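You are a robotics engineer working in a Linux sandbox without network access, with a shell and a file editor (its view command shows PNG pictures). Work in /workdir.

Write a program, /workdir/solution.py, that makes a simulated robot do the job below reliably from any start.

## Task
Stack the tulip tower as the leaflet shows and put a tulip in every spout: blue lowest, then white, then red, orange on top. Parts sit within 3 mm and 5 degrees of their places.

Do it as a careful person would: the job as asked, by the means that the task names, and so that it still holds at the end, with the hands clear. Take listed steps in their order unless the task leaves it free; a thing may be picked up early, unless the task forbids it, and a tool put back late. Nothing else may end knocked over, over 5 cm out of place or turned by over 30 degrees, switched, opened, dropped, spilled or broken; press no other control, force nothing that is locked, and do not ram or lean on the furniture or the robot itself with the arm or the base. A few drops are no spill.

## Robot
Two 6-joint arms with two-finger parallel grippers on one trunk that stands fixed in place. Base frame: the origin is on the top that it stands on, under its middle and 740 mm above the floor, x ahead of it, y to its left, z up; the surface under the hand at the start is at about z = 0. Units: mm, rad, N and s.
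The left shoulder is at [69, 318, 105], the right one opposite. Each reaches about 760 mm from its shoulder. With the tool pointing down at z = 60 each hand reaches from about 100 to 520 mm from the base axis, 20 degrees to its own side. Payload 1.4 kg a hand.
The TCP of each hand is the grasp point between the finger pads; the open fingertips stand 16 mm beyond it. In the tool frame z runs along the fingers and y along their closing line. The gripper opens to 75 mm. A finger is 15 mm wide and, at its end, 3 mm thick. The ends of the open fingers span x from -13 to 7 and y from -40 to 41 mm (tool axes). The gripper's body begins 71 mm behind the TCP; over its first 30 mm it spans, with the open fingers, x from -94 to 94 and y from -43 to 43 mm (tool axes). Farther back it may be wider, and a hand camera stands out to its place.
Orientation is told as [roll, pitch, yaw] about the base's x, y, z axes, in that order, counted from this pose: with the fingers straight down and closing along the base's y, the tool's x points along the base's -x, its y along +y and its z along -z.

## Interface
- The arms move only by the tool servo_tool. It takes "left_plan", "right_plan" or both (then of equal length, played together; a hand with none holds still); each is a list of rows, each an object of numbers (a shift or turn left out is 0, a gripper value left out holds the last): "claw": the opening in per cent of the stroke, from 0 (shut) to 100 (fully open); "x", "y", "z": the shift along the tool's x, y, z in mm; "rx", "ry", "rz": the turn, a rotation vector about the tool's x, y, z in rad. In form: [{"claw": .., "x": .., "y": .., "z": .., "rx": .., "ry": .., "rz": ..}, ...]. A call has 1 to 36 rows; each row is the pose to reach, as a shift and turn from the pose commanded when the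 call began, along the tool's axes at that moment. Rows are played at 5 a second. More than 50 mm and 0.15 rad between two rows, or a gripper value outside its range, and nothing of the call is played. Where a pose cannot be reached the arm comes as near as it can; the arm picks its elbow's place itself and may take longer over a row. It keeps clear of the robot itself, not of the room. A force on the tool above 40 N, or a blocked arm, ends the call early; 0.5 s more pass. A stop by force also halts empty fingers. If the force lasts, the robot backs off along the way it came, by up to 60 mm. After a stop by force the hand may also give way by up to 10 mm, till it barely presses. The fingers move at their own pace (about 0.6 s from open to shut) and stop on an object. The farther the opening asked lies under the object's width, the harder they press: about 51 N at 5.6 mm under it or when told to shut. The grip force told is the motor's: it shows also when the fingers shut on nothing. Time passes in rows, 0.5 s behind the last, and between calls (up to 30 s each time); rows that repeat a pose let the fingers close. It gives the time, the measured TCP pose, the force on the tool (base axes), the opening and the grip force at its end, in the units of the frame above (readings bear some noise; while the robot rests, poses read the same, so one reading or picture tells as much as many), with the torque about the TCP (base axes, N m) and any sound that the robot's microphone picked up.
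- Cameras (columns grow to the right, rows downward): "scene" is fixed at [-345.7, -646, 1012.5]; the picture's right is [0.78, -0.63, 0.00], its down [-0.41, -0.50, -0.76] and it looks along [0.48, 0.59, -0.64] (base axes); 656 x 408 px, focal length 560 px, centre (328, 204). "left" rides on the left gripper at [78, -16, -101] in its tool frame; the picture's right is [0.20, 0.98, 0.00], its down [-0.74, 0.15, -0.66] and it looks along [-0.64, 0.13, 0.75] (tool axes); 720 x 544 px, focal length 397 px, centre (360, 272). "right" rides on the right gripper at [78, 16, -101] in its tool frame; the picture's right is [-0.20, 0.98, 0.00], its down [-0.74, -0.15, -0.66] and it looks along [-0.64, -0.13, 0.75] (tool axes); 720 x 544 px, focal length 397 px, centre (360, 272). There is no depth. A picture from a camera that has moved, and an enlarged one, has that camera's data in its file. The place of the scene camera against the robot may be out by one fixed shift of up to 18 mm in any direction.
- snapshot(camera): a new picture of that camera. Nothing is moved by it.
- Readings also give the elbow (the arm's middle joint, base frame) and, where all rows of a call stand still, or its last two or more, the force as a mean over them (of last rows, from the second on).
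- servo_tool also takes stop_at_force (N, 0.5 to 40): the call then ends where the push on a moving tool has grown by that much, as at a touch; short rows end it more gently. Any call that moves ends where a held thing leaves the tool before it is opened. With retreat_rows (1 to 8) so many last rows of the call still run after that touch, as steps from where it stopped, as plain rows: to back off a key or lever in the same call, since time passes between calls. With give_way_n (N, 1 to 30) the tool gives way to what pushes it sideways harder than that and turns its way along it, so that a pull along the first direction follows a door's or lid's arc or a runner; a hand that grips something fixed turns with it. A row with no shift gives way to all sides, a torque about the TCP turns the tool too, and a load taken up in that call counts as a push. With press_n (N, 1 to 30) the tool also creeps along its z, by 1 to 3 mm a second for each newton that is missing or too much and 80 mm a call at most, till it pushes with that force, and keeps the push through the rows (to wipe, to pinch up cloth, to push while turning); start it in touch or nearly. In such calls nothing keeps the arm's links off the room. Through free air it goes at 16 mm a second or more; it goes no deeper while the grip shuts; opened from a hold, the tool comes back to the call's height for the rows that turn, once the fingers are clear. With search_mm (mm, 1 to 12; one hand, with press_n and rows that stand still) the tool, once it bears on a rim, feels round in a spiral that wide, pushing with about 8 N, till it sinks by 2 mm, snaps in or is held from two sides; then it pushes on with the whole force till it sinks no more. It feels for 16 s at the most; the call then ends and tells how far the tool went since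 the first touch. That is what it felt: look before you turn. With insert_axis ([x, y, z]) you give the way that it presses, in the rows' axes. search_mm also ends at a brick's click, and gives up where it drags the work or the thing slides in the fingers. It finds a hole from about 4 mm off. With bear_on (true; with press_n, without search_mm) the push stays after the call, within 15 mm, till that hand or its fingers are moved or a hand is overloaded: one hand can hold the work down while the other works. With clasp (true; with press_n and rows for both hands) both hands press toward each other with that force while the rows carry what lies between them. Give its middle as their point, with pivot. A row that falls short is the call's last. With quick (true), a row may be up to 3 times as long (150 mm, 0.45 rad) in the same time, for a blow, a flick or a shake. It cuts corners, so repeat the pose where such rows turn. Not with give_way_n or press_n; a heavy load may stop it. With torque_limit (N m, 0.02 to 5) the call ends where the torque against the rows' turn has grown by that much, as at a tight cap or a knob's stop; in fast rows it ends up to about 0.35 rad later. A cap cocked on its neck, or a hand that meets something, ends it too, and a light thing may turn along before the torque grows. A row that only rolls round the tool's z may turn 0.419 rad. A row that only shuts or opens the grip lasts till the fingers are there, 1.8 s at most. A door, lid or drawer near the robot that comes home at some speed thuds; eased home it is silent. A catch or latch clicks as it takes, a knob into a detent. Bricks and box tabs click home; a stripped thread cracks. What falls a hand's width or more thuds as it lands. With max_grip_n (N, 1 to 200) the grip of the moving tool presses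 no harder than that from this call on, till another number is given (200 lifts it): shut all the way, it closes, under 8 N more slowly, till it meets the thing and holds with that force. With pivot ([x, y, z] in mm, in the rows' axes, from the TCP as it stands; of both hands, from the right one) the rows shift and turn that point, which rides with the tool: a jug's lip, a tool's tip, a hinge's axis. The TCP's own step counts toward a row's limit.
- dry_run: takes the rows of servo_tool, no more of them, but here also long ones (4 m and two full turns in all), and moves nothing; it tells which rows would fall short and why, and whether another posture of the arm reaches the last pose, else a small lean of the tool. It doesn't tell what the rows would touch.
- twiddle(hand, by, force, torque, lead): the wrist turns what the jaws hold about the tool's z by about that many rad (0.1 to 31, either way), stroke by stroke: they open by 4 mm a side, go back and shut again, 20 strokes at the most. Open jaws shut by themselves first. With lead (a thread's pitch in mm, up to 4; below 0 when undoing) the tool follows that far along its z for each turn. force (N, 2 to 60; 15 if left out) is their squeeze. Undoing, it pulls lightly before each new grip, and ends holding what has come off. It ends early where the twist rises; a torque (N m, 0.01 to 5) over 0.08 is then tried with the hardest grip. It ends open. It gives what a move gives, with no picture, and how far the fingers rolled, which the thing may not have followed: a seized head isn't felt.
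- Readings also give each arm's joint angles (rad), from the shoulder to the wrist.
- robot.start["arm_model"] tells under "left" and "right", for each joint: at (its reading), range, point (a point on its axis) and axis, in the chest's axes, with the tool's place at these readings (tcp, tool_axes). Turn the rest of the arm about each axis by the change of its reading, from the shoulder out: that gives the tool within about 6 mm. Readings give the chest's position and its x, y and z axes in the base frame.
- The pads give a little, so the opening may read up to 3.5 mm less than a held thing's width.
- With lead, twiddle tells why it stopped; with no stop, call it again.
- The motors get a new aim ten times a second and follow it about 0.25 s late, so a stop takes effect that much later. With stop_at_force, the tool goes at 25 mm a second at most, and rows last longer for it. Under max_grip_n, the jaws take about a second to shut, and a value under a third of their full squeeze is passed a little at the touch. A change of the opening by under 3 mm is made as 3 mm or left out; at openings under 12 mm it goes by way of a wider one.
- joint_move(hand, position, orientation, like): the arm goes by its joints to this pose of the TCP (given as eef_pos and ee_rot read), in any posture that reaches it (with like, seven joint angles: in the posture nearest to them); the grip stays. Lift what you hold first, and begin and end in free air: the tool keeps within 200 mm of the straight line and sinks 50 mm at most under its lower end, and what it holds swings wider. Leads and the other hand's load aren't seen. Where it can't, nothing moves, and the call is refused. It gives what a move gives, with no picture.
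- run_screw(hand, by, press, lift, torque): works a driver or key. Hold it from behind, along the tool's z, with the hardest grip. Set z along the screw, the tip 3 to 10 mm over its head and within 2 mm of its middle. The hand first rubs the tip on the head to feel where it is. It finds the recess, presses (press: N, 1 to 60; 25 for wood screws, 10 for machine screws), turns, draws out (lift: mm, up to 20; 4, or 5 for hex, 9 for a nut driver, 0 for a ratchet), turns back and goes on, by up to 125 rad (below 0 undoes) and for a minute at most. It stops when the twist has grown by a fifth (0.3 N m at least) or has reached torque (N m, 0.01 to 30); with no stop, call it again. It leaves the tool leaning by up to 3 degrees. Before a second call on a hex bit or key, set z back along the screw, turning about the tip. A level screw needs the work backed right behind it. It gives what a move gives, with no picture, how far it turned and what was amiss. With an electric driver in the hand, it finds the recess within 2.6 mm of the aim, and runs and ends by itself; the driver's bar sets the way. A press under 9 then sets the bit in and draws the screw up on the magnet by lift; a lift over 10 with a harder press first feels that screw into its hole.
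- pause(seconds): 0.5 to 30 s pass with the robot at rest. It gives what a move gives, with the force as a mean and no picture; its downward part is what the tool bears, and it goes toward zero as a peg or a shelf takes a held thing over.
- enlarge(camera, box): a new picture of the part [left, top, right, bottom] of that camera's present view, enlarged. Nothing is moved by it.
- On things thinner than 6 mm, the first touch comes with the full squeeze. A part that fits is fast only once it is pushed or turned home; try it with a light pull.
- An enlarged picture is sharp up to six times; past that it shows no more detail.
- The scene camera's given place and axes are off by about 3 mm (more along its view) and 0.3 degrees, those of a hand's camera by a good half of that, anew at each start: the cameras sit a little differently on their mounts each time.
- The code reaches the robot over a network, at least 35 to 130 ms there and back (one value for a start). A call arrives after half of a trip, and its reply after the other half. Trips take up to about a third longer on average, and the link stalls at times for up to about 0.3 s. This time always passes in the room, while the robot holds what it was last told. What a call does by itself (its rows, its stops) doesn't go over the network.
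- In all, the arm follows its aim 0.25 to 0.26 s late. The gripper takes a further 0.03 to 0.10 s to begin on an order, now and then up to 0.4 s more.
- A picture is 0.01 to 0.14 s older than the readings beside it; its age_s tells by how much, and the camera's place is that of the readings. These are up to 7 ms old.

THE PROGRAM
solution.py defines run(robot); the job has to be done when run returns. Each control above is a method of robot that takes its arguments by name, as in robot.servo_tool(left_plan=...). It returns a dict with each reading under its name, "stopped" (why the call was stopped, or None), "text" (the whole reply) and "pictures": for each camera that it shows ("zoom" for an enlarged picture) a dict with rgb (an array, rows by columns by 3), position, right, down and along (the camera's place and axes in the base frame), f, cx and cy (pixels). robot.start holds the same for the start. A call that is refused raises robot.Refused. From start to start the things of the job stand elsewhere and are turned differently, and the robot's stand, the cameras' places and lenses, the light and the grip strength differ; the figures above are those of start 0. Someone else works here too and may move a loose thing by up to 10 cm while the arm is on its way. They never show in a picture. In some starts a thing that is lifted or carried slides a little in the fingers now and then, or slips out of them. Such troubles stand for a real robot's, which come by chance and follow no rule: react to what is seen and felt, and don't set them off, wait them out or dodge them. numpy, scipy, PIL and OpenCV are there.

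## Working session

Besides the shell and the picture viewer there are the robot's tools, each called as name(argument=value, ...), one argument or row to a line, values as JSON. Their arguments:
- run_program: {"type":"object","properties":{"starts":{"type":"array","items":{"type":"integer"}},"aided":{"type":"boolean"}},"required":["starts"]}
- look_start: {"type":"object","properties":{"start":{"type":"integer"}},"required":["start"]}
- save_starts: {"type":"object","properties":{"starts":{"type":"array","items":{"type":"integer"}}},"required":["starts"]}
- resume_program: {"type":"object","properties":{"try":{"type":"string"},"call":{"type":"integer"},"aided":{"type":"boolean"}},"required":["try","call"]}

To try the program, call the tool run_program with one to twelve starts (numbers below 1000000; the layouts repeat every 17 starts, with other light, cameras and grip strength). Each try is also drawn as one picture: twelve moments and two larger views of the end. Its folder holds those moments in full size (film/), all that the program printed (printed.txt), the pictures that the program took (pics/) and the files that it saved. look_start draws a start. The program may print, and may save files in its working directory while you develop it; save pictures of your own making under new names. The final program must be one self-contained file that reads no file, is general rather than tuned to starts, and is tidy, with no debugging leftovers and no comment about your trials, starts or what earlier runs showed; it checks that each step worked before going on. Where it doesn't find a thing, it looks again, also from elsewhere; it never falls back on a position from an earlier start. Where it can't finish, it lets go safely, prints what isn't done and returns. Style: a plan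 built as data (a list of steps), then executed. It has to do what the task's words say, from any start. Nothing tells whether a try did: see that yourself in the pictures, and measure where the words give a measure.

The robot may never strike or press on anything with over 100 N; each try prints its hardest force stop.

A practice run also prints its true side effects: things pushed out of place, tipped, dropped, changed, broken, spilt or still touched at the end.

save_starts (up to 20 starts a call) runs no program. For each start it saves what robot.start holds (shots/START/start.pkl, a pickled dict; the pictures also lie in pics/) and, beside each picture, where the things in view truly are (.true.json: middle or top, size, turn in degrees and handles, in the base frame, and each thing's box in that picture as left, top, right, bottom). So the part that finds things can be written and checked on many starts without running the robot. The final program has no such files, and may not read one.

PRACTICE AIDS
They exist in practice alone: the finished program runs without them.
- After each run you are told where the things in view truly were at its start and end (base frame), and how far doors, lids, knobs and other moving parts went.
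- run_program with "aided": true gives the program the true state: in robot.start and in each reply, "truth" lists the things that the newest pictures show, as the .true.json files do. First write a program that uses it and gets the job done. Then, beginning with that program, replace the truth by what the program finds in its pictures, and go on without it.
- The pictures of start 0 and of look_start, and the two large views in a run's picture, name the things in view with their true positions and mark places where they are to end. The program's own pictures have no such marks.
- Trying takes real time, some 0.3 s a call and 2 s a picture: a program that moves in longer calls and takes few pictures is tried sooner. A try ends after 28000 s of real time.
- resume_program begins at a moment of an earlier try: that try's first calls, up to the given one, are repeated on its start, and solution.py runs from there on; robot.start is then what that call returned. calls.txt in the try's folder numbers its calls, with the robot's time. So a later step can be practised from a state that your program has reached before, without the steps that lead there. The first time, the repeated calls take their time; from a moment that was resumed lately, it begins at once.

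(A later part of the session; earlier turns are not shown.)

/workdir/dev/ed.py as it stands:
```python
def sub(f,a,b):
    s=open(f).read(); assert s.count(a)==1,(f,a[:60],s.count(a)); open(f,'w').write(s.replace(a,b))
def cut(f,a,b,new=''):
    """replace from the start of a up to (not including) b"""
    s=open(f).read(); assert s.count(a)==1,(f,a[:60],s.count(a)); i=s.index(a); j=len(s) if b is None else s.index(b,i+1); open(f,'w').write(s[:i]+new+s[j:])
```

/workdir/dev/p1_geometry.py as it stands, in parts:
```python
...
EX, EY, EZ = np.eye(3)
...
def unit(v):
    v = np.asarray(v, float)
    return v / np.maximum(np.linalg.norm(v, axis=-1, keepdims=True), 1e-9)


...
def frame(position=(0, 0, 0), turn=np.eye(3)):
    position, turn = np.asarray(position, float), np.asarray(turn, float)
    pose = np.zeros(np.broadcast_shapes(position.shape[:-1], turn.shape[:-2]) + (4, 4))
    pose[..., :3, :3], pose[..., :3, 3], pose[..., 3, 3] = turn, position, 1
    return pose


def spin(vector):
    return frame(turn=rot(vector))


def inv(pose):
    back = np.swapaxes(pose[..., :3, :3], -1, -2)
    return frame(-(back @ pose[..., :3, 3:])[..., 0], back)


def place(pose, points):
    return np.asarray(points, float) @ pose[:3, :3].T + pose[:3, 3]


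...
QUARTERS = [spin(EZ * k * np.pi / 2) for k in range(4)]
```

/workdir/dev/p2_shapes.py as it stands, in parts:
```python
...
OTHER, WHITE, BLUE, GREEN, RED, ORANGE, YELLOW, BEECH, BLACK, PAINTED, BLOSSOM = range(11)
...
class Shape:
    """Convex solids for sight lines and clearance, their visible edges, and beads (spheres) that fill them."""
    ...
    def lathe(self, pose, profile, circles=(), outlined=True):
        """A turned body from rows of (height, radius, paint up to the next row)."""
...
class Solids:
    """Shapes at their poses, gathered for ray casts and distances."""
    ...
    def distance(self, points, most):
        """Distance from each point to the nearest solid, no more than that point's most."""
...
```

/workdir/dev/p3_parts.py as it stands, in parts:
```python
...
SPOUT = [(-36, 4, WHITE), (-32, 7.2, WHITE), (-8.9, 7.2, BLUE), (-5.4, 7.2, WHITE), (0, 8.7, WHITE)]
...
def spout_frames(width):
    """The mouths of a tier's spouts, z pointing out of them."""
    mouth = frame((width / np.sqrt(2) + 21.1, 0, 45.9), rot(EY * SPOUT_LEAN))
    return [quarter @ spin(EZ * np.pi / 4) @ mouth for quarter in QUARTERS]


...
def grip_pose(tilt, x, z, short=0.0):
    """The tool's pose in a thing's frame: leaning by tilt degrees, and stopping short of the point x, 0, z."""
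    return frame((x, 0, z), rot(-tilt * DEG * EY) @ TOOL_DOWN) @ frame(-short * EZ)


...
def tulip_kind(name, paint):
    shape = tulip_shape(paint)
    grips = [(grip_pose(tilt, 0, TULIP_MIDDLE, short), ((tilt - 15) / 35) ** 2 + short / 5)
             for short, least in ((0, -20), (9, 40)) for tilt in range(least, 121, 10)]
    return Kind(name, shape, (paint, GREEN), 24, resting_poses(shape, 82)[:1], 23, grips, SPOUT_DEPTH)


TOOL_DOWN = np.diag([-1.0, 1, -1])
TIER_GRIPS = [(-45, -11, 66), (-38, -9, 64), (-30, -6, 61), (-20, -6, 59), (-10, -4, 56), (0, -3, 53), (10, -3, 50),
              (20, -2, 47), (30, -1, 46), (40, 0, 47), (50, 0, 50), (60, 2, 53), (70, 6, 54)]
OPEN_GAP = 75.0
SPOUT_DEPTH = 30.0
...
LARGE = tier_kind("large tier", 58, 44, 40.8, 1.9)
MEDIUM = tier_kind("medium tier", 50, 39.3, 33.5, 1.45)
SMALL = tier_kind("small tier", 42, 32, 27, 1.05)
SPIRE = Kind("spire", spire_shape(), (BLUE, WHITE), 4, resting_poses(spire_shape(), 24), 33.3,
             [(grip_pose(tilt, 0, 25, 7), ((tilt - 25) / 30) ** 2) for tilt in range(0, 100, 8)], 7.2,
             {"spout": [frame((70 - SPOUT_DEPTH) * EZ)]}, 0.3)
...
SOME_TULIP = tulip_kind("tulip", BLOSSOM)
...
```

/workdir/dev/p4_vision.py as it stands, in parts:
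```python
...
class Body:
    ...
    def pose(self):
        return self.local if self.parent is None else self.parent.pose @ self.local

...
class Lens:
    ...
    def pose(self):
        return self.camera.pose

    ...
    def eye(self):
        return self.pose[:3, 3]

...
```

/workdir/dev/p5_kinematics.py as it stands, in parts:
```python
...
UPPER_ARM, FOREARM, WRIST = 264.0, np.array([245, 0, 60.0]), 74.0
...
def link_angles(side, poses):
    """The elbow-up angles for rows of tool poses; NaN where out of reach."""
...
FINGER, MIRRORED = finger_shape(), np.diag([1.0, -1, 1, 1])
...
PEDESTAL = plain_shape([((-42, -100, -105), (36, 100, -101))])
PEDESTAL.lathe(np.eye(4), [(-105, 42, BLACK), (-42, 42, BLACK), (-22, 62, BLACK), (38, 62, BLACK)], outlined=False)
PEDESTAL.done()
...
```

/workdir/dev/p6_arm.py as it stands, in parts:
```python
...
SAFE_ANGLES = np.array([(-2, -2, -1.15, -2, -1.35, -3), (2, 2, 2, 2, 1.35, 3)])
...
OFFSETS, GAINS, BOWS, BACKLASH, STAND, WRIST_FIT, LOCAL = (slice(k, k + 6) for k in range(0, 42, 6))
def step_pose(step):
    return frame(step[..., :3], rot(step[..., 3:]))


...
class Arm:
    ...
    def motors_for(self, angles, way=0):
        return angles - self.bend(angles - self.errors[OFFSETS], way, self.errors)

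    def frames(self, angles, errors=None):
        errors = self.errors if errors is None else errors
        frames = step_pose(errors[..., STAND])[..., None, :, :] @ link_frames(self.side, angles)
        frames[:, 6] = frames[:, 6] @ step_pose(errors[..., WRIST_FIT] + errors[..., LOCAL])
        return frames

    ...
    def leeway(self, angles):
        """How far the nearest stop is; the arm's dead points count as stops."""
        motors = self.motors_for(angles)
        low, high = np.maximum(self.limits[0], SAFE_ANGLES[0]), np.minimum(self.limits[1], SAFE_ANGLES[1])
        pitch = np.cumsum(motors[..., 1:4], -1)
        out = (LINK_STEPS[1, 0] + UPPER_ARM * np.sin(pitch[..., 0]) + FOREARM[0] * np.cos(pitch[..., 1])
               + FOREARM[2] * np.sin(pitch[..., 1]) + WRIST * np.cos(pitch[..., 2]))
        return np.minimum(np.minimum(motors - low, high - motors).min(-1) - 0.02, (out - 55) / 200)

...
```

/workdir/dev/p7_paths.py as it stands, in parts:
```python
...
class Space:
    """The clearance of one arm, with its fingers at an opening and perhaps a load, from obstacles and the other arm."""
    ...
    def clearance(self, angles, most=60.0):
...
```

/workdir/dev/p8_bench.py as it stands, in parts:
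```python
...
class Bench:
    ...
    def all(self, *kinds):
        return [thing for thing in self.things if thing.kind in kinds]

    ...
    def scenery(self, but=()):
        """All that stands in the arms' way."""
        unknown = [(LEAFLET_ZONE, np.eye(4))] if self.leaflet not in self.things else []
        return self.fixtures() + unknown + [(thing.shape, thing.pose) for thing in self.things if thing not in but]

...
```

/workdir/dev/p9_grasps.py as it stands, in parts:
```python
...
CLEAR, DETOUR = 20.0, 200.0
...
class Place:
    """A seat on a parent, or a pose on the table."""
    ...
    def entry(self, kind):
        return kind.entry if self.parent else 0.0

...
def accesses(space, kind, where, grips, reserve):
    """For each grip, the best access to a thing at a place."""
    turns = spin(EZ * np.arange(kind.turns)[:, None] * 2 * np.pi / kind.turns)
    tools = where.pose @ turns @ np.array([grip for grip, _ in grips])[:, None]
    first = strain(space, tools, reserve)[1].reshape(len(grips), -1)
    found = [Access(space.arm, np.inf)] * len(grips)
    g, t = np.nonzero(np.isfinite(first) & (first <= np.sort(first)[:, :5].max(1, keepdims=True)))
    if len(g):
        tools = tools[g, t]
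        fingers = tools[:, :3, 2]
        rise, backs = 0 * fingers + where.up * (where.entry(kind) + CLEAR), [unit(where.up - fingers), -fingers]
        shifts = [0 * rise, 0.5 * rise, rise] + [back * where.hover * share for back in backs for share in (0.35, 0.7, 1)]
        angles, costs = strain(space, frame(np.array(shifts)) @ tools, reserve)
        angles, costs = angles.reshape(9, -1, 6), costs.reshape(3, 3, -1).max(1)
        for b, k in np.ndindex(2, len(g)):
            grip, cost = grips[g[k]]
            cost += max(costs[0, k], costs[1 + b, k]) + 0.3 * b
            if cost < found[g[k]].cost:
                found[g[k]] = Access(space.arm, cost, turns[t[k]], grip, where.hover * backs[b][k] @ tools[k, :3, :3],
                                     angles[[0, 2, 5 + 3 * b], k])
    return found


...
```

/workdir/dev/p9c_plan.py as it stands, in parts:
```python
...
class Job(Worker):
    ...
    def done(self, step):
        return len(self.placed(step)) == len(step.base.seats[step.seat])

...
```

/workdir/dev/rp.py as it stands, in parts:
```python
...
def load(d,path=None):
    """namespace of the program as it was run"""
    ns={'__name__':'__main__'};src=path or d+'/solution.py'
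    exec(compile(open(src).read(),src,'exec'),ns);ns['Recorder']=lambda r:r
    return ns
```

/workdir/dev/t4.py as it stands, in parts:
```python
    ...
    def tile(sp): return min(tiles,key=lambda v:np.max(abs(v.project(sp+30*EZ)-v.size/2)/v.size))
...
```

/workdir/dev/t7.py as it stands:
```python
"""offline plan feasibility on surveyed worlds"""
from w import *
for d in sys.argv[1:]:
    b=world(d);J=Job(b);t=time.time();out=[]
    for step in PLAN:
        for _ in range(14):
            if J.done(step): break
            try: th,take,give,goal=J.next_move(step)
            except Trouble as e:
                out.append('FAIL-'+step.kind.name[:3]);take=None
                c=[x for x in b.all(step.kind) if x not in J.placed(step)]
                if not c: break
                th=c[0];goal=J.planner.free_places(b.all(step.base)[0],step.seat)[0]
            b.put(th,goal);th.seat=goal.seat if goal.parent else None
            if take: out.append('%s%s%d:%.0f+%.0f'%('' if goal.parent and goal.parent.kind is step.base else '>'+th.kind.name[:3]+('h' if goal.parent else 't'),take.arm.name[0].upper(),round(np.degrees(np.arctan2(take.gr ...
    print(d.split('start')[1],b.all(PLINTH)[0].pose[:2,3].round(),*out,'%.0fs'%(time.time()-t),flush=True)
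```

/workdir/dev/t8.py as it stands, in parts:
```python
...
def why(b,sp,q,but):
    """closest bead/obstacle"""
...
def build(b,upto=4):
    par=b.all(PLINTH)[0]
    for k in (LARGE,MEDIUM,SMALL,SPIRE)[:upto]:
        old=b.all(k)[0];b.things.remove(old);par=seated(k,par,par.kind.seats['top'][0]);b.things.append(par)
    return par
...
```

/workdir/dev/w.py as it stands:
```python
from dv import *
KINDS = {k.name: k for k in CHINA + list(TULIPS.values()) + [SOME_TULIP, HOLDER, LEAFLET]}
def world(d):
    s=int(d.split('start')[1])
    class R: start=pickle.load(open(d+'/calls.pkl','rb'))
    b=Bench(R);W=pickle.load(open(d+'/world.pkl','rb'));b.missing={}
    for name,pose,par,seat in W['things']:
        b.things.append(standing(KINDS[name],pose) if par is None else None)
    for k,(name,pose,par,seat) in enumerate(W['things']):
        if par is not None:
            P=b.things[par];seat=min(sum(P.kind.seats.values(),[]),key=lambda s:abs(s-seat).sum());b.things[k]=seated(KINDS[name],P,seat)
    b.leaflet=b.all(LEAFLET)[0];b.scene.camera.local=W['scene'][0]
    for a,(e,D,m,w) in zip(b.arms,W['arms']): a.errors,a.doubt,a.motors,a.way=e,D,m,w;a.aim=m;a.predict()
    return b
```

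```bash
cd /workdir/dev; export OMP_NUM_THREADS=1 OPENBLAS_NUM_THREADS=1; sed -i 's/    b=world(d);J=Job(b);/    b=world(d);b.read_holder=lambda h:0;J=Job(b);/' t7.py; cat > t11.py <<'E'
from t8 import *
def raw(arm,T):
    hand=step_pose(arm.errors[WRIST_FIT]+arm.errors[LOCAL]);return link_angles(arm.side,inv(step_pose(arm.errors[STAND]))@T@inv(hand))
def which(arm,q):
    m=arm.motors_for(q);lo,hi=np.maximum(arm.limits[0],SAFE_ANGLES[0]),np.minimum(arm.limits[1],SAFE_ANGLES[1])
    d=np.r_[m-lo,hi-m]-.02;L=arm.leeway(q);k=d.argmin()
    return '%.2f%s'%(L,'out' if L<d[k]-1e-6 else 'j%d%s'%(k%6,'-+'[k//6]))
def diag2(b,kind,where,but,arm,N=72,tilts=None):
    sp=Space(arm,b.scenery(but),kind.opening);turns=spin(EZ*np.arange(N)[:,None]*2*np.pi/N)
    for g,_ in kind.grips:
        T=where.pose@turns@g;f=T[:,:3,2]
        Q=np.array([raw(arm,frame(s)@T) for s in (0*f,0*f+where.up*(where.entry(kind)+CLEAR),unit(where.up-f)*where.hover,-f*where.hover)])
        L=np.nan_to_num(arm.leeway(Q),nan=-9);C=np.array([np.nan_to_num(sp.clearance(np.nan_to_num(q)),nan=-99) for q in Q]);S=np.minimum(L*100,C)
        S=np.minimum(np.minimum(S[0],S[1]),np.maximum(S[2],S[3]));t=S.argmax()
        if S[t]>-25: print(' ',round(np.degrees(np.arctan2(g[0,2],-g[2,2]))),'turn',t*360//N,*[which(arm,q)+'/'+why(b,sp,q,but) if not np.isnan(q[0]) else 'nan' for q in Q[:,t]],Q[0,t].round(1))
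if __name__=='__main__':
    b=world('../runs/017_start7');s=b.all(SMALL)[0];build(b,2);print(b.arms[0].limits,b.arms[0].errors[:6])
    print('tipped',s.pose[:3].round(2).tolist());diag2(b,SMALL,Place(None,s.pose),[s],b.arms[0],4)
    b=world('../runs/017_start7');build(b)
    for k in (LARGE,MEDIUM,SMALL):
        t=b.all(k)[0]
        for seat in t.kind.seats['spout']:
            p=t.pose@seat
            if (p[0,2]<0 and p[1,2]>0): print(k.name);diag2(b,SOME_TULIP,Place(t,seat),[],b.arms[0])
E
python t11.py
```

```text
[[-3.02 -1.54 -1.54 -1.54 -1.54 -2.06]
 [ 2.58  2.06  1.48  1.54  1.54  2.06]] [-0.01 -0.01  0.02 -0.01  0.03  0.01]
tipped [[-0.5, 0.68, -0.53, 131.94], [-0.47, -0.73, -0.5, 476.81], [-0.73, 0.0, 0.69, 10.93]]
  -45 turn 180 0.44j3+/-5:cam-pedL 0.35j3+/12:own 0.11j3+/30:own 0.11j3+/30:own [ 1.2 -0.4  0.9  1.1 -0.   0.5]
  -38 turn 180 0.48j3+/-17:cam-pedL 0.40j3+/3:cam-pedL 0.15j3+/31:own 0.14j3+/31:own [ 1.3 -0.5  0.9  1.  -0.1  0.5]
  -30 turn 180 0.43out/-18:cam-pedL 0.43out/-12:cam-pedL 0.19j3+/30:own 0.17j3+/31:own [ 1.3 -0.6  1.   1.  -0.2  0.6]
  -20 turn 180 0.32out/-19:cam-pedL 0.32out/-19:cam-pedL 0.22j3+/23:cam-pedL 0.16j3+/13:finger-pedL [ 1.5 -0.8  1.   0.9 -0.3  0.7]
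  -10 turn 180 0.23out/-18:cam-pedL 0.23out/-17:cam-pedL 0.10j0+/-3:cam-pedL -0.17j0+/-3:finger-pedL [ 1.6 -0.9  1.1  0.9 -0.5  0.8]
  30 turn 0 -0.10j5-/-15:hand-pedL -0.10j5-/-17:finger-pedL 0.01j5-/-2:finger-pedL -0.05j0+/-5:finger-pedL [ 1.8 -0.8  1.1  1.1 -0.2 -2.1]
large tier
  -20 turn 155 -0.01j3+/1:finger-small  -0.22j3+/43:link-blue t -0.20j3+/34:finger-small  -0.19j3+/31:finger-small  [ 0.6 -0.7  0.6  1.5 -0.3  1.8]
  10 turn 305 -0.01j3+/14:finger-medium -0.21j3+/28:own -0.20j3+/27:own -0.21j3+/27:own [ 1.3 -0.4  0.6  1.5 -0.5 -0.1]
  20 turn 310 0.06j3+/16:finger-medium -0.13j3+/42:link-blue t -0.13j3+/41:link-blue t -0.15j3+/35:finger-small  [ 1.3 -0.5  0.6  1.4 -0.5 -0.3]
  30 turn 310 0.14j3+/18:finger-medium -0.04j3+/51:link-blue t -0.05j3+/40:finger-small  -0.08j3+/31:finger-small  [ 1.2 -0.7  0.7  1.4 -0.4 -0.4]
  40 turn 310 0.13out/21:finger-medium 0.06j3+/52:link-blue t 0.03j3+/38:finger-small  0.01j3+/27:finger-small  [ 1.1 -0.9  0.7  1.3 -0.3 -0.6]
  50 turn 325 0.11out/15:cam-small  0.09j3+/42:link-blue t 0.03j3+/36:finger-small  -0.04j3+/19:finger-small  [ 0.6 -0.9  0.7  1.3  0.2 -1.2]
  60 turn 320 0.04out/0:cam-small  -0.00out/34:cam-small  -0.05j3+/32:finger-small  -0.26j3+/15:finger-small  [ 0.2 -0.9  0.7  1.4  0.5 -1.5]
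  40 turn 315 0.13out/22:finger-medium 0.01j3+/54:link-blue t -0.01j3+/39:own -0.03j3+/27:finger-small  [ 1.1 -0.9  0.7  1.3 -0.2 -0.7]
  50 turn 325 0.09out/17:finger-small  0.05j3+/48:link-blue t -0.01j3+/36:finger-small  -0.08j3+/19:finger-small  [ 0.6 -0.9  0.6  1.4  0.2 -1.2]
  60 turn 315 -0.03out/12:finger-small  -0.07out/45:link-blue t -0.12out/33:finger-small  -0.40j3+/18:finger-small  [ 0.2 -1.   0.7  1.4  0.6 -1.5]
medium tier
  30 turn 310 -0.01j3+/18:finger-small  -0.20j3+/60:link-blue t -0.21j3+/57:link-blue t -0.23j3+/53:link-blue t [ 1.2 -0.7  0.4  1.5 -0.4 -0.5]
  40 turn 310 0.09j3+/21:finger-small  -0.09j3+/60:link-blue t -0.11j3+/57:link-blue t -0.12j3+/49:link-blue t [ 1.  -0.8  0.5  1.4 -0.2 -0.7]
  50 turn 315 0.04out/23:finger-small  0.01j3+/59:link-blue t -0.03out/56:link-blue t -0.08j3+/44:link-blue t [ 0.7 -0.9  0.5  1.4  0.1 -1.1]
  60 turn 310 -0.04out/23:finger-small  -0.08out/58:link-blue t -0.14out/56:link-blue t -0.51j3+/39:finger-small  [ 0.2 -0.9  0.5  1.4  0.5 -1.4]
  40 turn 310 0.05j3+/21:finger-small  -0.13j3+/60:link-blue t -0.15j3+/60:link-blue t -0.16j3+/56:link-blue t [ 1.1 -0.8  0.4  1.5 -0.2 -0.6]
  50 turn 315 0.02out/23:finger-small  -0.02j3+/59:link-blue t -0.06j3+/58:link-blue t -0.13j3+/50:link-blue t [ 0.6 -0.9  0.5  1.4  0.2 -1.1]
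  60 turn 305 -0.11out/22:finger-small  -0.14out/57:link-blue t -0.22out/58:link-blue t -0.85j5-/44:link-blue t [ 0.1 -1.   0.5  1.4  0.6 -1.4]
small tier
  50 turn 305 -0.02out/51:link-blue t -0.09j3+/60:link-blue t -0.11j3+/59:link-blue t -0.16out/59:link-blue t [ 0.7 -0.8  0.3  1.4  0.  -0.9]
  60 turn 305 -0.07out/53:link-blue t -0.11out/58:link-blue t -0.22j3+/59:link-blue t -0.80j3+/60:link-blue t [ 0.1 -0.9  0.3  1.5  0.6 -1.4]
  50 turn 305 -0.04out/54:link-blue t -0.14j3+/60:link-blue t -0.16j3+/60:link-blue t -0.19out/59:link-blue t [ 0.7 -0.8  0.3  1.5  0.  -0.9]
```

```bash
cd /workdir/dev; export OMP_NUM_THREADS=1 OPENBLAS_NUM_THREADS=1; cat > t12.py <<'E'
from t11 import *
b=world('../runs/017_start7');build(b);arm=b.arms[0];N=72
turns=spin(EZ*np.arange(N)[:,None]*2*np.pi/N)
def lee(q,o):
    m=arm.motors_for(q);lo,hi=np.maximum(arm.limits[0],SAFE_ANGLES[0]),np.minimum(arm.limits[1],SAFE_ANGLES[1])
    p=np.cumsum(m[...,1:4],-1);out=20+UPPER_ARM*np.sin(p[...,0])+FOREARM[0]*np.cos(p[...,1])+FOREARM[2]*np.sin(p[...,1])+WRIST*np.cos(p[...,2])
    return np.nan_to_num(np.minimum(np.minimum(m-lo,hi-m).min(-1)-.02,(out-o)/200),nan=-9),out
for k in (LARGE,MEDIUM,SMALL,SPIRE):
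    t=b.all(k)[0]
    for seat in t.kind.seats['spout']:
        p=t.pose@seat
        if (p[0,2]<0 and p[1,2]>0) or k is SPIRE:
            w=Place(t,seat);sp=Space(arm,b.scenery(),38)
            for o in (55,35):
              res=[]
              for short,dx in ((0,0),(-12,0),(-24,0),(-24,-18),(-36,0),(-36,-25)):
                best=(-9,)
                for tilt in range(20,91,5):
                    g=grip_pose(tilt,0,98,short)@frame(-dx*EX);T=w.pose@turns@g
                    Q=np.array([raw(arm,frame(s*w.up)@T) for s in (0,50)]);L,out=lee(Q,o);C=np.array([sp.clearance(np.nan_to_num(q)) for q in Q])
                    S=np.minimum(L,C/100).min(0);j=S.argmax()
                    if S[j]>best[0]: best=(S[j],tilt,out[:,j].min(),C[:,j].min())
                res.append('(%d,%d):%.2f t%d o%d c%d'%(short,dx,*best))
              print(k.name[:5],o,*res)
E
python t12.py
```

```text
large 55 (0,0):0.09 t50 o76 c14 (-12,0):0.13 t45 o83 c13 (-24,0):0.18 t40 o91 c18 (-24,-18):0.07 t35 o99 c6 (-36,0):0.18 t35 o107 c18 (-36,-25):0.02 t50 o61 c1
large 35 (0,0):0.14 t50 o62 c15 (-12,0):0.17 t45 o71 c17 (-24,0):0.18 t40 o89 c18 (-24,-18):0.07 t35 o99 c6 (-36,0):0.18 t35 o107 c18 (-36,-25):0.02 t50 o61 c1
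mediu 55 (0,0):0.01 t50 o63 c23 (-12,0):0.06 t50 o69 c23 (-24,0):0.11 t50 o76 c23 (-24,-18):0.07 t50 o68 c7 (-36,0):0.14 t45 o83 c20 (-36,-25):0.03 t60 o77 c4
mediu 35 (0,0):0.07 t55 o49 c22 (-12,0):0.11 t55 o56 c22 (-24,0):0.16 t50 o66 c21 (-24,-18):0.07 t50 o68 c7 (-36,0):0.20 t50 o74 c20 (-36,-25):0.03 t60 o77 c4
small 55 (0,0):-0.05 t55 o48 c52 (-12,0):0.00 t55 o56 c47 (-24,0):0.05 t55 o64 c44 (-24,-18):0.02 t50 o58 c25 (-36,0):0.08 t55 o71 c44 (-36,-25):0.05 t50 o65 c19
small 35 (0,0):-0.01 t60 o33 c52 (-12,0):0.05 t55 o45 c47 (-24,0):0.09 t55 o53 c44 (-24,-18):0.07 t55 o49 c28 (-36,0):0.14 t55 o67 c44 (-36,-25):0.12 t50 o58 c19
spire 55 (0,0):0.07 t70 o68 c56 (-12,0):0.13 t75 o80 c55 (-24,0):0.20 t75 o95 c55 (-24,-18):0.19 t75 o94 c39 (-36,0):0.24 t70 o103 c54 (-36,-25):0.22 t70 o99 c31
spire 35 (0,0):0.14 t75 o64 c57 (-12,0):0.20 t70 o74 c53 (-24,0):0.25 t75 o85 c55 (-24,-18):0.24 t75 o83 c39 (-36,0):0.32 t75 o100 c56 (-36,-25):0.29 t70 o93 c31
```

```bash
cd /workdir; python - <<'E'
import json,glob,os
for s in sorted(map(int,os.listdir('shots')),key=lambda s:(s%17,s)):
    T={}
    for f in glob.glob('shots/%d/pics/*.true.json'%s):
        for t in json.load(open(f))['things']:
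            if 'wooden' not in t['name']: T[t['name'],tuple(t['centre'])]=t
    print(s%17,s,' '.join('%s(%d,%d)%s'%(t['name'].replace('tulip ','').replace('tower ','')[:3],*t['centre'][:2],'' if t['tilt']<3 else '!!%d'%t['tilt']) for t in sorted(T.values(),key=lambda t:t['name'])))
E
cat dev/g4.py
```

```text
0 0 lar(140,34) med(432,218) sma(513,347) spi(331,260)
0 17 lar(140,34) med(432,218) sma(513,347) spi(331,260)
1 1 lar(121,-124) med(445,128) sma(199,64) spi(474,-99)
1 18 lar(121,-124) med(445,128) sma(199,64) spi(474,-99)
2 2 lar(151,444) med(435,570) sma(438,201) spi(383,-60)
3 3 lar(140,-95) med(328,232) sma(136,143) spi(502,113)
4 38 lar(335,100) med(479,275) sma(222,417) spi(479,90)
4 55 lar(335,100) med(479,275) sma(222,417) spi(479,90)
5 22 lar(315,-26) med(476,486) sma(464,295) spi(219,138)
6 6 lar(172,170) med(445,408) sma(386,622) spi(219,18)
7 7 lar(193,143) med(229,457) sma(114,457)!!47 spi(122,-141)
7 24 lar(193,143) med(229,457) sma(114,457)!!47 spi(122,-141)
7 41 lar(193,143) med(229,457) sma(114,457)!!47 spi(122,-141)
8 8 lar(414,108) med(441,420) sma(198,298) spi(172,197)
9 9 lar(270,-49) med(544,420) sma(371,337) spi(161,216)
10 27 lar(267,-217) med(449,87) sma(170,71) spi(369,-200)
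11 28 lar(183,-41) med(339,197) sma(163,119) spi(457,-58)
12 12 lar(191,144) med(487,447) sma(500,298) spi(265,40)
13 47 lar(252,33) med(372,356) sma(190,384) spi(176,-80)
14 14 lar(167,-151) med(445,-324) sma(213,192) spi(434,17)
15 15 lar(224,-104) med(441,396) sma(203,270) spi(219,70)
16 67 lar(193,206) med(477,352) sma(529,605) spi(298,148)
16 84 lar(193,206) med(477,352) sma(529,605) spi(298,148)
from dv import *
import kin0
def tri(obs):
    A=np.zeros((3,3));b=np.zeros(3)
    for s,u in obs:
        v=View(pickle.load(open(f'../shots/{s}/start.pkl','rb'))['pictures']['scene']);d=v.rays(np.array([u],float))[0];P=np.eye(3)-np.outer(d,d);A+=P;b+=P@v.eye
    return np.linalg.solve(A,b)
print('base',tri([(0,(263,347)),(1,(439,314)),(3,(244,333)),(8,(390,316)),(12,(438,226))]))
print('knee',tri([(0,(135,182)),(3,(108,222)),(12,(572,95))]))
ims=[]
for s in (0,1,3,8,12,15):
    d=pickle.load(open(f'../shots/{s}/start.pkl','rb'));v=View(d['pictures']['scene']);it=[(MAST,np.eye(4))]
    for h,sd in SIDES.items():
        a=(np.array(d[h+'_joint angles'])[JOINTS]-JOINT_ZERO)*joint_signs(sd);F=link_frames(sd,a)[0]
        assert abs(F[6]-kin0.pose(d,h)).max()<1 and abs(link_angles(sd,F[6])-a).max()<1e-6
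        it+=arm_shapes(sd,F,75)+[(PEDESTAL,frame(SHOULDER*[1,sd,1]))]
    ims.append(wire(v,it,gain=.7))
sheet(ims,cols=3)
```

```bash
cd /workdir/dev; export OMP_NUM_THREADS=1 OPENBLAS_NUM_THREADS=1; cat > t13.py <<'E'
from t11 import *
b=world('../runs/017_start7');s=b.all(SMALL)[0];arm=b.arms[0]
for row in [(-45,-11,66),(-45,-4,66),(-45,2,66),(-50,-8,66),(-50,0,67),(-55,0,68)]:
    T=s.pose@QUARTERS[2]@grip_pose(*row);q=raw(arm,T)[0];F=arm.frames(q[None])[0]
    cam=place(inv(F[0])@F[6],(88,-17,-110))
    gaps=[]
    for k in (SMALL,LARGE):
      for op in (k.width+20,k.width):
        sp=Solids([(k.shape,np.eye(4))]);j=frame(EY*op/2);B=FINGER.beads
        P=np.concatenate([place(grip_pose(*row)@m@j,B[:,:3]) for m in (np.eye(4),MIRRORED)]);R=np.tile(B[:,3],2)
        sp2=Shape();[sp2.lathe(m,SPOUT) for m in spout_frames(k.width)];sp=Solids([(sp2.done(),np.eye(4))])
        gaps.append((sp.distance(P,R+30)-R).min())
    print(row,'cam in link0',cam.round(),'tip',place(grip_pose(*row),[(-4,0,16),(7,0,16)])[:,[0,2]].round().tolist(),'spout gaps',np.round(gaps,1),q.round(2))
E
python t13.py
```

```text
(-45, -11, 66) cam in link0 [48. 44. 52.] tip [[-19.0, 52.0], [-27.0, 60.0]] spout gaps [1.4 2.8 3.6 0.6] [ 1.22 -0.37  0.85  1.06 -0.01  0.47]
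(-45, -4, 66) cam in link0 [51. 43. 57.] tip [[-12.0, 52.0], [-20.0, 60.0]] spout gaps [3.3 2.6 1.9 2.3] [ 1.2  -0.36  0.82  1.08 -0.01  0.46]
(-45, 2, 66) cam in link0 [55. 42. 61.] tip [[-6.0, 52.0], [-14.0, 60.0]] spout gaps [1.5 3.1 2.5 2.9] [ 1.19 -0.34  0.8   1.09 -0.01  0.45]
(-50, -8, 66) cam in link0 [56. 41. 61.] tip [[-18.0, 53.0], [-25.0, 61.0]] spout gaps [-1.4 -0.1  0.7 -3.2] [ 1.18 -0.28  0.8   1.1   0.02  0.43]
(-50, 0, 67) cam in link0 [60. 40. 68.] tip [[-10.0, 54.0], [-17.0, 62.0]] spout gaps [ 2.7  0.9 -0.6  0.7] [ 1.17 -0.27  0.77  1.13  0.02  0.42]
(-55, 0, 68) cam in link0 [68. 38. 75.] tip [[-11.0, 56.0], [-17.0, 65.0]] spout gaps [ 0.4 -0.5 -2.5 -2.7] [ 1.14 -0.18  0.73  1.17  0.06  0.39]
```

```bash
cd /workdir/dev; export OMP_NUM_THREADS=1 OPENBLAS_NUM_THREADS=1; python - <<'E'
from ed import *
sub('p5_kinematics.py',"(-22, 62, BLACK), (38, 62, BLACK)]","(-22, 60, BLACK), (20, 60, BLACK), (45, 45, BLACK)]")
sub('p5_kinematics.py',"PEDESTAL.lathe(np.eye(4), [(-105, 42, BLACK), (-42, 42, BLACK), (-22, 60, BLACK), (20, 60, BLACK), (45, 45, BLACK)], outlined=False)",
"PEDESTAL.lathe(np.eye(4), [(*row, BLACK) for row in ((-105, 42), (-42, 42), (-22, 60), (20, 60), (45, 45))], outlined=False)")
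f='p3_parts.py'
cut(f,"TIER_GRIPS = [","OPEN_GAP = ","""TIER_GRIPS = [(-50, -1, 67), (-45, -4, 66), (-38, -6, 64), (-30, -6, 61), (-20, -6, 59), (-10, -4, 56), (0, -3, 53),
              (10, -3, 50), (20, -2, 47), (30, -1, 46), (40, 0, 47), (50, 0, 50), (60, 2, 53), (70, 6, 54)]
TULIP_GRIPS = [(0, -20, 120), (9, 40, 120), (-15, 30, 80), (-28, 35, 75)]
""")
sub(f,"""((tilt - 15) / 35) ** 2 + short / 5)
             for short, least in ((0, -20), (9, 40)) for tilt in range(least, 121, 10)]""","""((tilt - 15) / 35) ** 2 + abs(short) / 7)
             for short, least, most in TULIP_GRIPS for tilt in range(least, most + 1, 10)]""")
sub('p6_arm.py',"(out - 55) / 200","(out - 40) / 200")
f='p9_grasps.py'
sub(f,"        rise, backs = 0 * fingers + where.up * (where.entry(kind) + CLEAR), [unit(where.up - fingers), -fingers]","""        up = np.broadcast_to(where.up, fingers.shape)
        rise, backs = up * (where.entry(kind) + CLEAR), [unit(up - fingers), -fingers, up]""")
sub(f,"angles.reshape(9, -1, 6), costs.reshape(3, 3, -1).max(1)","angles.reshape(len(shifts), -1, 6), costs.reshape(-1, 3, len(g)).max(1)")
sub(f,"np.ndindex(2, len(g))","np.ndindex(len(backs), len(g))")
sub(f,"+ 0.3 * b","+ 0.4 * b")
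E
sed -i "s/round(np.degrees(np.arctan2(take.grip\[0,2\],-take.grip\[2,2\]))),take.cost/round(np.degrees(np.arctan2(take.grip[0,2],-take.grip[2,2]))),'d'*(round(take.grip[0,3])>5 and th.kind.is_tulip),take.cost/; s/'%s%s%d:%.0f+%.0f'/'%s%s%d%s:%.0f+%.0f'/" t7.py;  (python t7.py ../runs/017_start{0,1,2,3} & python t7.py ../runs/017_start{7,22,38,8}; wait) 2>&1 | tail -20
```

```text
0 [281. 141.] >spitL24:1+0 L20:0+0 L30:0+0 L40:1+1 L40:0+5 L40:1+1 R30:2+1 L10:2+0 R20:2+0 L50:3+2 L20:1+2 R30:2+2 R10:2+0 L60:3+3 R40:1+2 L20:0+2 R20:0+0 L60:3+2 14s
7 [242. 307.] L10:1+1 L30:1+0 >smatL-45:14+20 L40:1+0 >spitL24:0+0 L40:0+4 L50:3+6 L50:3+3 R40:3+1 R20:2+0 L45d:6+13 L60:5+2 R40:2+1 R20:2+0 L55d:5+22 L70:8+3 R50:1+2 R30:0+0 L60:2+7 15s
1 [343. -37.] L30:1+1 L30:0+1 L40:1+2 R40:1+5 L40:1+1 R40:2+1 R20:2+0 L20:2+0 R40:6+3 L40:2+2 R10:1+0 L20:0+0 R50:3+3 L50:1+2 R20:1+0 L20:0+0 R60:3+2 11s
22 [341. 149.] L20:0+0 L20:0+1 L30:0+1 L40:4+5 L40:2+2 R40:2+1 L20:0+0 R20:2+0 L50:3+2 R40:2+2 L10:2+0 R20:2+0 L60:2+3 R50:1+2 L20:0+0 R20:0+0 L60:2+2 11s
2 [283. 280.] L20:2+0 L30:0+0 L30:0+0 >spitR16:0+0 L40:0+4 L50:3+1 L40:2+1 R10:2+0 FAIL-blu L40:3+3 L60:2+2 R50:3+2 R20:2+0 L50:3+5 L70:3+3 R60:2+2 R30:0+0 L60:2+2 12s
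38 [340. 249.] L20:0+0 L30:0+0 L30:8+0 L40:0+4 R40:2+2 L50:2+1 L20:2+1 R20:2+0 R50:3+2 L60:3+2 L30:2+1 R10:1+0 L70:2+3 R60:2+2 L30:0+1 R20:0+0 L60:2+2 12s
3 [343.  41.] R20:0+0 L30:0+1 L40:2+1 L48:1+5 L30:0+1 L20:2+0 FAIL-blu L50:3+1 L20:1+0 FAIL-whi L50:1+1 L20:0+0 FAIL-red FAIL-ora 5s
8 [322. 248.] L20:0+0 L20:0+0 L20:11+11 L32:1+4 R50:4+1 L50:3+1 L20:2+1 R20:2+0 R50:3+2 L60:2+2 L20:2+2 R20:2+0 L70:3+3 R60:2+2 L30:1+1 R20:0+0 L60:2+2 12s
```

run_program(
  starts=[0,2,3,7,9,27],
)

```text
start 0: the program ran to its end; ended at 233 s after 134 calls; force stops 0; side effects: none; picture: runs/021_start0/film.png
truly, at the start (base frame, mm): large tower tier middle [140.0, 34.0, 29.0], turned -172.0 degrees; medium tower tier middle [432.0, 218.0, 29.0], turned -9.0 degrees; small tower tier middle [513.0, 347.0, 29.0], turned -11.0 degrees; tower spire middle [331.0, 260.0, 35.0], turned 34.0 degrees; blue wooden tulip middle [198.0, 406.0, 66.0], turned -60.0 degrees; blue wooden tulip middle [273.0, -85.0, 66.0], turned -77.0 degrees; blue wooden tulip middle [301.0, 412.0, 66.0], turned -60.0 degrees; blue wooden tulip middle [238.0, -140.0, 66.0], turned -77.0 degrees; white wooden tulip middle [261.0, 389.0, 66.0], turned -60.0 degrees; white wooden tulip middle [183.0, -105.0, 66.0], turned -77.0 degrees; white wooden tulip middle [318.0, 475.0, 66.0], turned -60.0 degrees; white wooden tulip middle [328.0, -119.0, 66.0], turned -77.0 degrees; red wooden tulip middle [278.0, 452.0, 66.0], turned -60.0 degrees; red wooden tulip middle [189.0, -151.0, 66.0], turned -77.0 degrees; red wooden tulip middle [341.0, 435.0, 66.0], turned -60.0 degrees; red wooden tulip middle [228.0, -95.0, 66.0], turned -77.0 degrees
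truly, at the end (base frame, mm): large tower tier middle [140.0, 34.0, 29.0], turned -172.0 degrees; medium tower tier middle [432.0, 218.0, 29.0], turned -9.0 degrees; small tower tier middle [513.0, 347.0, 29.0], turned -11.0 degrees; tower spire middle [331.0, 260.0, 35.0], turned 34.0 degrees; blue wooden tulip middle [198.0, 406.0, 66.0], turned -60.0 degrees; blue wooden tulip middle [273.0, -85.0, 66.0], turned -77.0 degrees; blue wooden tulip middle [301.0, 412.0, 66.0], turned -60.0 degrees; blue wooden tulip middle [238.0, -140.0, 66.0], turned -77.0 degrees; white wooden tulip middle [261.0, 389.0, 66.0], turned -60.0 degrees; white wooden tulip middle [183.0, -105.0, 66.0], turned -77.0 degrees; white wooden tulip middle [318.0, 475.0, 66.0], turned -60.0 degrees; white wooden tulip middle [328.0, -119.0, 66.0], turned -77.0 degrees; red wooden tulip middle [278.0, 452.0, 66.0], turned -60.0 degrees; red wooden tulip middle [189.0, -151.0, 66.0], turned -77.0 degrees; red wooden tulip middle [341.0, 435.0, 66.0], turned -60.0 degrees; red wooden tulip middle [228.0, -95.0, 66.0], turned -77.0 degrees
Trying again, as the spire is not where it was.
Trying again, as the spire is not where it was.
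Trying again, as the spire is not where it was.
Trying again, as the spire is not where it was.
Trying again, as the spire is not where it was.
Trying again, as the spire is not where it was.
Trying again, as the spire is not where it was.
Trying again, as the spire is not where it was.
Trying again, as the spire is not where it was.
Trying again, as the spire is not where it was.
Not done: large tier in every top of the plinth.
Not done: medium tier in every top of the large tier.
Not done: small tier in every top of the medium tier.
Not done: spire in every top of the small tier.
Not done: blue tulip in every spout of the large tier.
Not done: white tulip in every spout of the medium tier.
Not done: red tulip in every spout of the small tier.
Not done: orange tulip in every spout of the spire.

start 2: the program ran to its end; ended at 1079 s after 704 calls; force stops 0; side effects: none; picture: runs/021_start2/film.png
truly, at the start (base frame, mm): large tower tier middle [151.0, 444.0, 29.0], turned -150.0 degrees; medium tower tier middle [435.0, 570.0, 29.0], turned 47.0 degrees; small tower tier middle [438.0, 201.0, 29.0], turned -93.0 degrees; tower spire middle [383.0, -60.0, 35.0], turned -61.0 degrees; blue wooden tulip middle [183.0, 621.0, 66.0], turned -93.0 degrees; blue wooden tulip middle [263.0, 13.0, 66.0], turned -84.0 degrees; blue wooden tulip middle [273.0, 571.0, 66.0], turned -93.0 degrees; blue wooden tulip middle [222.0, -37.0, 66.0], turned -84.0 degrees; white wooden tulip middle [227.0, 573.0, 66.0], turned -93.0 degrees; white wooden tulip middle [171.0, 3.0, 66.0], turned -84.0 degrees; white wooden tulip middle [321.0, 615.0, 66.0], turned -93.0 degrees; white wooden tulip middle [313.0, -28.0, 66.0], turned -84.0 degrees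; red wooden tulip middle [275.0, 617.0, 66.0], turned -93.0 degrees; red wooden tulip middle [171.0, -43.0, 66.0], turned -84.0 degrees; red wooden tulip middle [319.0, 569.0, 66.0], turned -93.0 degrees; red wooden tulip middle [217.0, 8.0, 66.0], turned -84.0 degrees
truly, at the end (base frame, mm): large tower tier middle [290.0, 301.0, 80.0], turned 90.0 degrees; medium tower tier middle [290.0, 301.0, 130.0], turned 0.0 degrees; small tower tier middle [291.0, 301.0, 180.0], turned -88.0 degrees; tower spire middle [291.0, 302.0, 236.0], turned -87.0 degrees; blue wooden tulip middle [348.0, 357.0, 117.0], turned -97.0 degrees; blue wooden tulip middle [347.0, 243.0, 117.0], turned -125.0 degrees; blue wooden tulip middle [233.0, 358.0, 117.0], turned -117.0 degrees; blue wooden tulip middle [233.0, 244.0, 117.0], turned -96.0 degrees; white wooden tulip middle [344.0, 354.0, 167.0], turned -140.0 degrees; white wooden tulip middle [343.0, 247.0, 167.0], turned -124.0 degrees; white wooden tulip middle [237.0, 353.0, 167.0], turned -27.0 degrees; white wooden tulip middle [238.0, 247.0, 168.0], turned -27.0 degrees; red wooden tulip middle [240.0, 348.0, 217.0], turned -26.0 degrees; red wooden tulip middle [341.0, 253.0, 217.0], turned -91.0 degrees; red wooden tulip middle [338.0, 351.0, 217.0], turned -93.0 degrees; red wooden tulip middle [243.0, 250.0, 217.0], turned -61.0 degrees
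The tower is stacked, with a tulip in every spout.

start 3: the program ran to its end; ended at 975 s after 627 calls; force stops 0; side effects: none; picture: runs/021_start3/film.png
truly, at the start (base frame, mm): large tower tier middle [140.0, -95.0, 29.0], turned -122.0 degrees; medium tower tier middle [328.0, 232.0, 29.0], turned 179.0 degrees; small tower tier middle [136.0, 143.0, 29.0], turned 65.0 degrees; tower spire middle [502.0, 113.0, 35.0], turned -123.0 degrees; blue wooden tulip middle [280.0, 400.0, 66.0], turned -78.0 degrees; blue wooden tulip middle [368.0, -307.0, 66.0], turned -119.0 degrees; blue wooden tulip middle [379.0, 374.0, 66.0], turned -78.0 degrees; blue wooden tulip middle [305.0, -325.0, 66.0], turned -119.0 degrees; white wooden tulip middle [334.0, 365.0, 66.0], turned -78.0 degrees; white wooden tulip middle [287.0, -263.0, 66.0], turned -119.0 degrees; white wooden tulip middle [415.0, 429.0, 66.0], turned -78.0 degrees; white wooden tulip middle [386.0, -370.0, 66.0], turned -119.0 degrees; red wooden tulip middle [370.0, 420.0, 66.0], turned -78.0 degrees; red wooden tulip middle [261.0, -300.0, 66.0], turned -119.0 degrees; red wooden tulip middle [424.0, 384.0, 66.0], turned -78.0 degrees; red wooden tulip middle [328.0, -285.0, 66.0], turned -119.0 degrees
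truly, at the end (base frame, mm): large tower tier middle [341.0, 50.0, 80.0], turned -90.0 degrees; medium tower tier middle [342.0, 49.0, 130.0], turned 180.0 degrees; small tower tier middle [342.0, 50.0, 180.0], turned 90.0 degrees; tower spire middle [342.0, 49.0, 236.0], turned -90.0 degrees; blue wooden tulip middle [284.0, 107.0, 117.0], turned -125.0 degrees; blue wooden tulip middle [283.0, -7.0, 117.0], turned -35.0 degrees; blue wooden tulip middle [398.0, 107.0, 117.0], turned -87.0 degrees; blue wooden tulip middle [398.0, -7.0, 117.0], turned -83.0 degrees; white wooden tulip middle [289.0, 102.0, 167.0], turned -65.0 degrees; white wooden tulip middle [395.0, -3.0, 167.0], turned -28.0 degrees; white wooden tulip middle [394.0, 103.0, 167.0], turned -87.0 degrees; white wooden tulip middle [289.0, -4.0, 167.0], turned 7.0 degrees; red wooden tulip middle [391.0, 99.0, 217.0], turned -170.0 degrees; red wooden tulip middle [293.0, 1.0, 217.0], turned -57.0 degrees; red wooden tulip middle [294.0, 99.0, 217.0], turned -123.0 degrees; red wooden tulip middle [391.0, 1.0, 217.0], turned -62.0 degrees
The tower is stacked, with a tulip in every spout.

start 7: the program ran to its end; ended at 1504 s after 929 calls; force stops 0; side effects: none; picture: runs/021_start7/film.png
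truly, at the start (base frame, mm): large tower tier middle [193.0, 143.0, 29.0], turned -20.0 degrees; medium tower tier middle [229.0, 457.0, 29.0], turned 39.0 degrees; small tower tier middle [114.0, 457.0, 31.0], turned -137.0 degrees; tower spire middle [122.0, -141.0, 35.0], turned -133.0 degrees; blue wooden tulip middle [129.0, 626.0, 66.0], turned -97.0 degrees; blue wooden tulip middle [306.0, 10.0, 66.0], turned -91.0 degrees; blue wooden tulip middle [214.0, 569.0, 66.0], turned -97.0 degrees; blue wooden tulip middle [259.0, -35.0, 66.0], turned -91.0 degrees; white wooden tulip middle [169.0, 575.0, 66.0], turned -97.0 degrees; white wooden tulip middle [214.0, 12.0, 66.0], turned -91.0 degrees; white wooden tulip middle [266.0, 609.0, 66.0], turned -97.0 degrees; white wooden tulip middle [351.0, -36.0, 66.0], turned -91.0 degrees; red wooden tulip middle [220.0, 615.0, 66.0], turned -97.0 degrees; red wooden tulip middle [208.0, -34.0, 66.0], turned -91.0 degrees; red wooden tulip middle [260.0, 563.0, 66.0], turned -97.0 degrees; red wooden tulip middle [260.0, 11.0, 66.0], turned -91.0 degrees
truly, at the end (base frame, mm): large tower tier middle [241.0, 300.0, 80.0], turned 0.0 degrees; medium tower tier middle [241.0, 300.0, 130.0], turned 1.0 degrees; small tower tier middle [241.0, 301.0, 180.0], turned 2.0 degrees; tower spire middle [240.0, 301.0, 236.0], turned -88.0 degrees; blue wooden tulip middle [298.0, 357.0, 117.0], turned -129.0 degrees; blue wooden tulip middle [297.0, 243.0, 118.0], turned -136.0 degrees; blue wooden tulip middle [184.0, 357.0, 117.0], turned -93.0 degrees; blue wooden tulip middle [184.0, 243.0, 117.0], turned -88.0 degrees; white wooden tulip middle [187.0, 352.0, 167.0], turned -123.0 degrees; white wooden tulip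 middle [295.0, 248.0, 167.0], turned -116.0 degrees; white wooden tulip middle [292.0, 354.0, 167.0], turned -172.0 degrees; red wooden tulip middle [213.0, -32.0, 66.0], turned 97.0 degrees; red wooden tulip middle [292.0, 253.0, 217.0], turned -82.0 degrees; red wooden tulip middle [289.0, 351.0, 217.0], turned -94.0 degrees; orange wooden tulip middle [353.0, 12.0, 66.0], turned -91.0 degrees; yellow wooden tulip middle [306.0, -35.0, 66.0], turned -91.0 degrees
Trying again, as the left arm stopped: it fell short.
Trying again, as the left arm stopped: it fell short.
Trying again, as the small tier is not where it was.
Trying again, as the left arm stopped: it fell short.
Trying again, as no arm can bring the red tulip to its place.
Trying again, as no arm can bring the red tulip to its place.
Trying again, as no clear way for the left arm.
Trying again, as the red tulip doesn't go home.
Trying again, as the red tulip doesn't go home.
Trying again, as no arm can bring the red tulip to its place.
Trying again, as no arm can bring the red tulip to its place.
Trying again, as no arm can bring the red tulip to its place.
Trying again, as no arm can bring the red tulip to its place.
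Trying again, as no arm can bring the red tulip to its place.
Not done: red tulip in every spout of the small tier.
Not done: orange tulip in every spout of the spire.

start 9: the program ran to its end; ended at 1112 s after 718 calls; force stops 0; side effects: none; picture: runs/021_start9/film.png
truly, at the start (base frame, mm): large tower tier middle [270.0, -49.0, 29.0], turned -36.0 degrees; medium tower tier middle [544.0, 420.0, 29.0], turned -116.0 degrees; small tower tier middle [371.0, 337.0, 29.0], turned -107.0 degrees; tower spire middle [161.0, 216.0, 35.0], turned -96.0 degrees; blue wooden tulip middle [241.0, 486.0, 66.0], turned -57.0 degrees; blue wooden tulip middle [385.0, -169.0, 66.0], turned -95.0 degrees; blue wooden tulip middle [341.0, 492.0, 65.0], turned -39.0 degrees; blue wooden tulip middle [335.0, -211.0, 66.0], turned -95.0 degrees; white wooden tulip middle [305.0, 473.0, 66.0], turned -57.0 degrees; white wooden tulip middle [293.0, -161.0, 66.0], turned -95.0 degrees; white wooden tulip middle [357.0, 561.0, 66.0], turned -57.0 degrees; white wooden tulip middle [427.0, -219.0, 66.0], turned -95.0 degrees; red wooden tulip middle [318.0, 536.0, 66.0], turned -57.0 degrees; red wooden tulip middle [284.0, -207.0, 66.0], turned -95.0 degrees; red wooden tulip middle [382.0, 523.0, 66.0], turned -57.0 degrees; red wooden tulip middle [339.0, -165.0, 66.0], turned -95.0 degrees
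truly, at the end (base frame, mm): large tower tier middle [341.0, 149.0, 80.0], turned 0.0 degrees; medium tower tier middle [342.0, 150.0, 130.0], turned -90.0 degrees; small tower tier middle [342.0, 150.0, 180.0], turned -90.0 degrees; tower spire middle [343.0, 150.0, 236.0], turned -90.0 degrees; blue wooden tulip middle [284.0, 207.0, 117.0], turned -93.0 degrees; blue wooden tulip middle [284.0, 92.0, 117.0], turned -27.0 degrees; blue wooden tulip middle [398.0, 206.0, 117.0], turned -63.0 degrees; blue wooden tulip middle [398.0, 93.0, 117.0], turned -84.0 degrees; white wooden tulip middle [288.0, 203.0, 167.0], turned -40.0 degrees; white wooden tulip middle [394.0, 97.0, 167.0], turned -7.0 degrees; white wooden tulip middle [395.0, 203.0, 167.0], turned -88.0 degrees; white wooden tulip middle [289.0, 97.0, 167.0], turned -27.0 degrees; red wooden tulip middle [293.0, 199.0, 217.0], turned -117.0 degrees; red wooden tulip middle [391.0, 101.0, 217.0], turned -49.0 degrees; red wooden tulip middle [391.0, 199.0, 217.0], turned -114.0 degrees; red wooden tulip middle [294.0, 101.0, 217.0], turned -56.0 degrees
Trying again, as the spire can't be set down as it is held.
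The tower is stacked, with a tulip in every spout.

start 27: the program ran to its end; ended at 865 s after 555 calls; force stops 0; side effects: none; picture: runs/021_start27/film.png
truly, at the start (base frame, mm): large tower tier middle [267.0, -217.0, 29.0], turned -83.0 degrees; medium tower tier middle [449.0, 87.0, 29.0], turned -66.0 degrees; small tower tier middle [170.0, 71.0, 29.0], turned -4.0 degrees; tower spire middle [369.0, -200.0, 35.0], turned -29.0 degrees; blue wooden tulip middle [371.0, 284.0, 66.0], turned -60.0 degrees; blue wooden tulip middle [412.0, -383.0, 66.0], turned -82.0 degrees; blue wooden tulip middle [473.0, 290.0, 66.0], turned -60.0 degrees; blue wooden tulip middle [373.0, -434.0, 66.0], turned -82.0 degrees; white wooden tulip middle [434.0, 267.0, 66.0], turned -60.0 degrees; white wooden tulip middle [321.0, -395.0, 66.0], turned -82.0 degrees; white wooden tulip middle [490.0, 353.0, 66.0], turned -60.0 degrees; white wooden tulip middle [464.0, -421.0, 66.0], turned -82.0 degrees; red wooden tulip middle [452.0, 325.0, 65.0], turned -78.0 degrees; red wooden tulip middle [322.0, -441.0, 66.0], turned -82.0 degrees; red wooden tulip middle [513.0, 313.0, 66.0], turned -60.0 degrees; red wooden tulip middle [366.0, -385.0, 65.0], turned -66.0 degrees
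truly, at the end (base frame, mm): large tower tier middle [339.0, -49.0, 80.0], turned -90.0 degrees; medium tower tier middle [340.0, -49.0, 130.0], turned -90.0 degrees; small tower tier middle [340.0, -49.0, 180.0], turned -90.0 degrees; tower spire middle [341.0, -49.0, 236.0], turned -90.0 degrees; blue wooden tulip middle [397.0, 8.0, 117.0], turned -96.0 degrees; blue wooden tulip middle [413.0, -383.0, 66.0], turned -82.0 degrees; blue wooden tulip middle [283.0, -107.0, 117.0], turned 7.0 degrees; white wooden tulip middle [434.0, 267.0, 66.0], turned -60.0 degrees; white wooden tulip middle [321.0, -395.0, 66.0], turned -82.0 degrees; white wooden tulip middle [490.0, 353.0, 66.0], turned -60.0 degrees; white wooden tulip middle [464.0, -421.0, 66.0], turned -82.0 degrees; red wooden tulip middle [452.0, 325.0, 65.0], turned -78.0 degrees; red wooden tulip middle [322.0, -441.0, 66.0], turned -82.0 degrees; red wooden tulip middle [514.0, 313.0, 66.0], turned -60.0 degrees; red wooden tulip middle [366.0, -385.0, 65.0], turned -66.0 degrees; orange wooden tulip middle [452.0, -377.0, 66.0], turned -82.0 degrees
Trying again, as the large tier is not where it was.
Trying again, as the spire is not where it was.
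Trying again, as the holder is not where it was.
Trying again, as the blue tulip is not where it was left.
Trying again, as no clear way for the left arm.
Trying again, as the left arm can't reach.
Trying again, as the left arm can't reach.
Trying again, as the left arm can't reach.
Trying again, as the left arm can't reach.
Trying again, as a blue tulip is missing.
Trying again, as the blue tulip is not where it was.
Trying again, as the blue tulip is not where it was.
Not done: blue tulip in every spout of the large tier.
Not done: white tulip in every spout of the medium tier.
Not done: red tulip in every spout of the small tier.
Not done: orange tulip in every spout of the spire.
```

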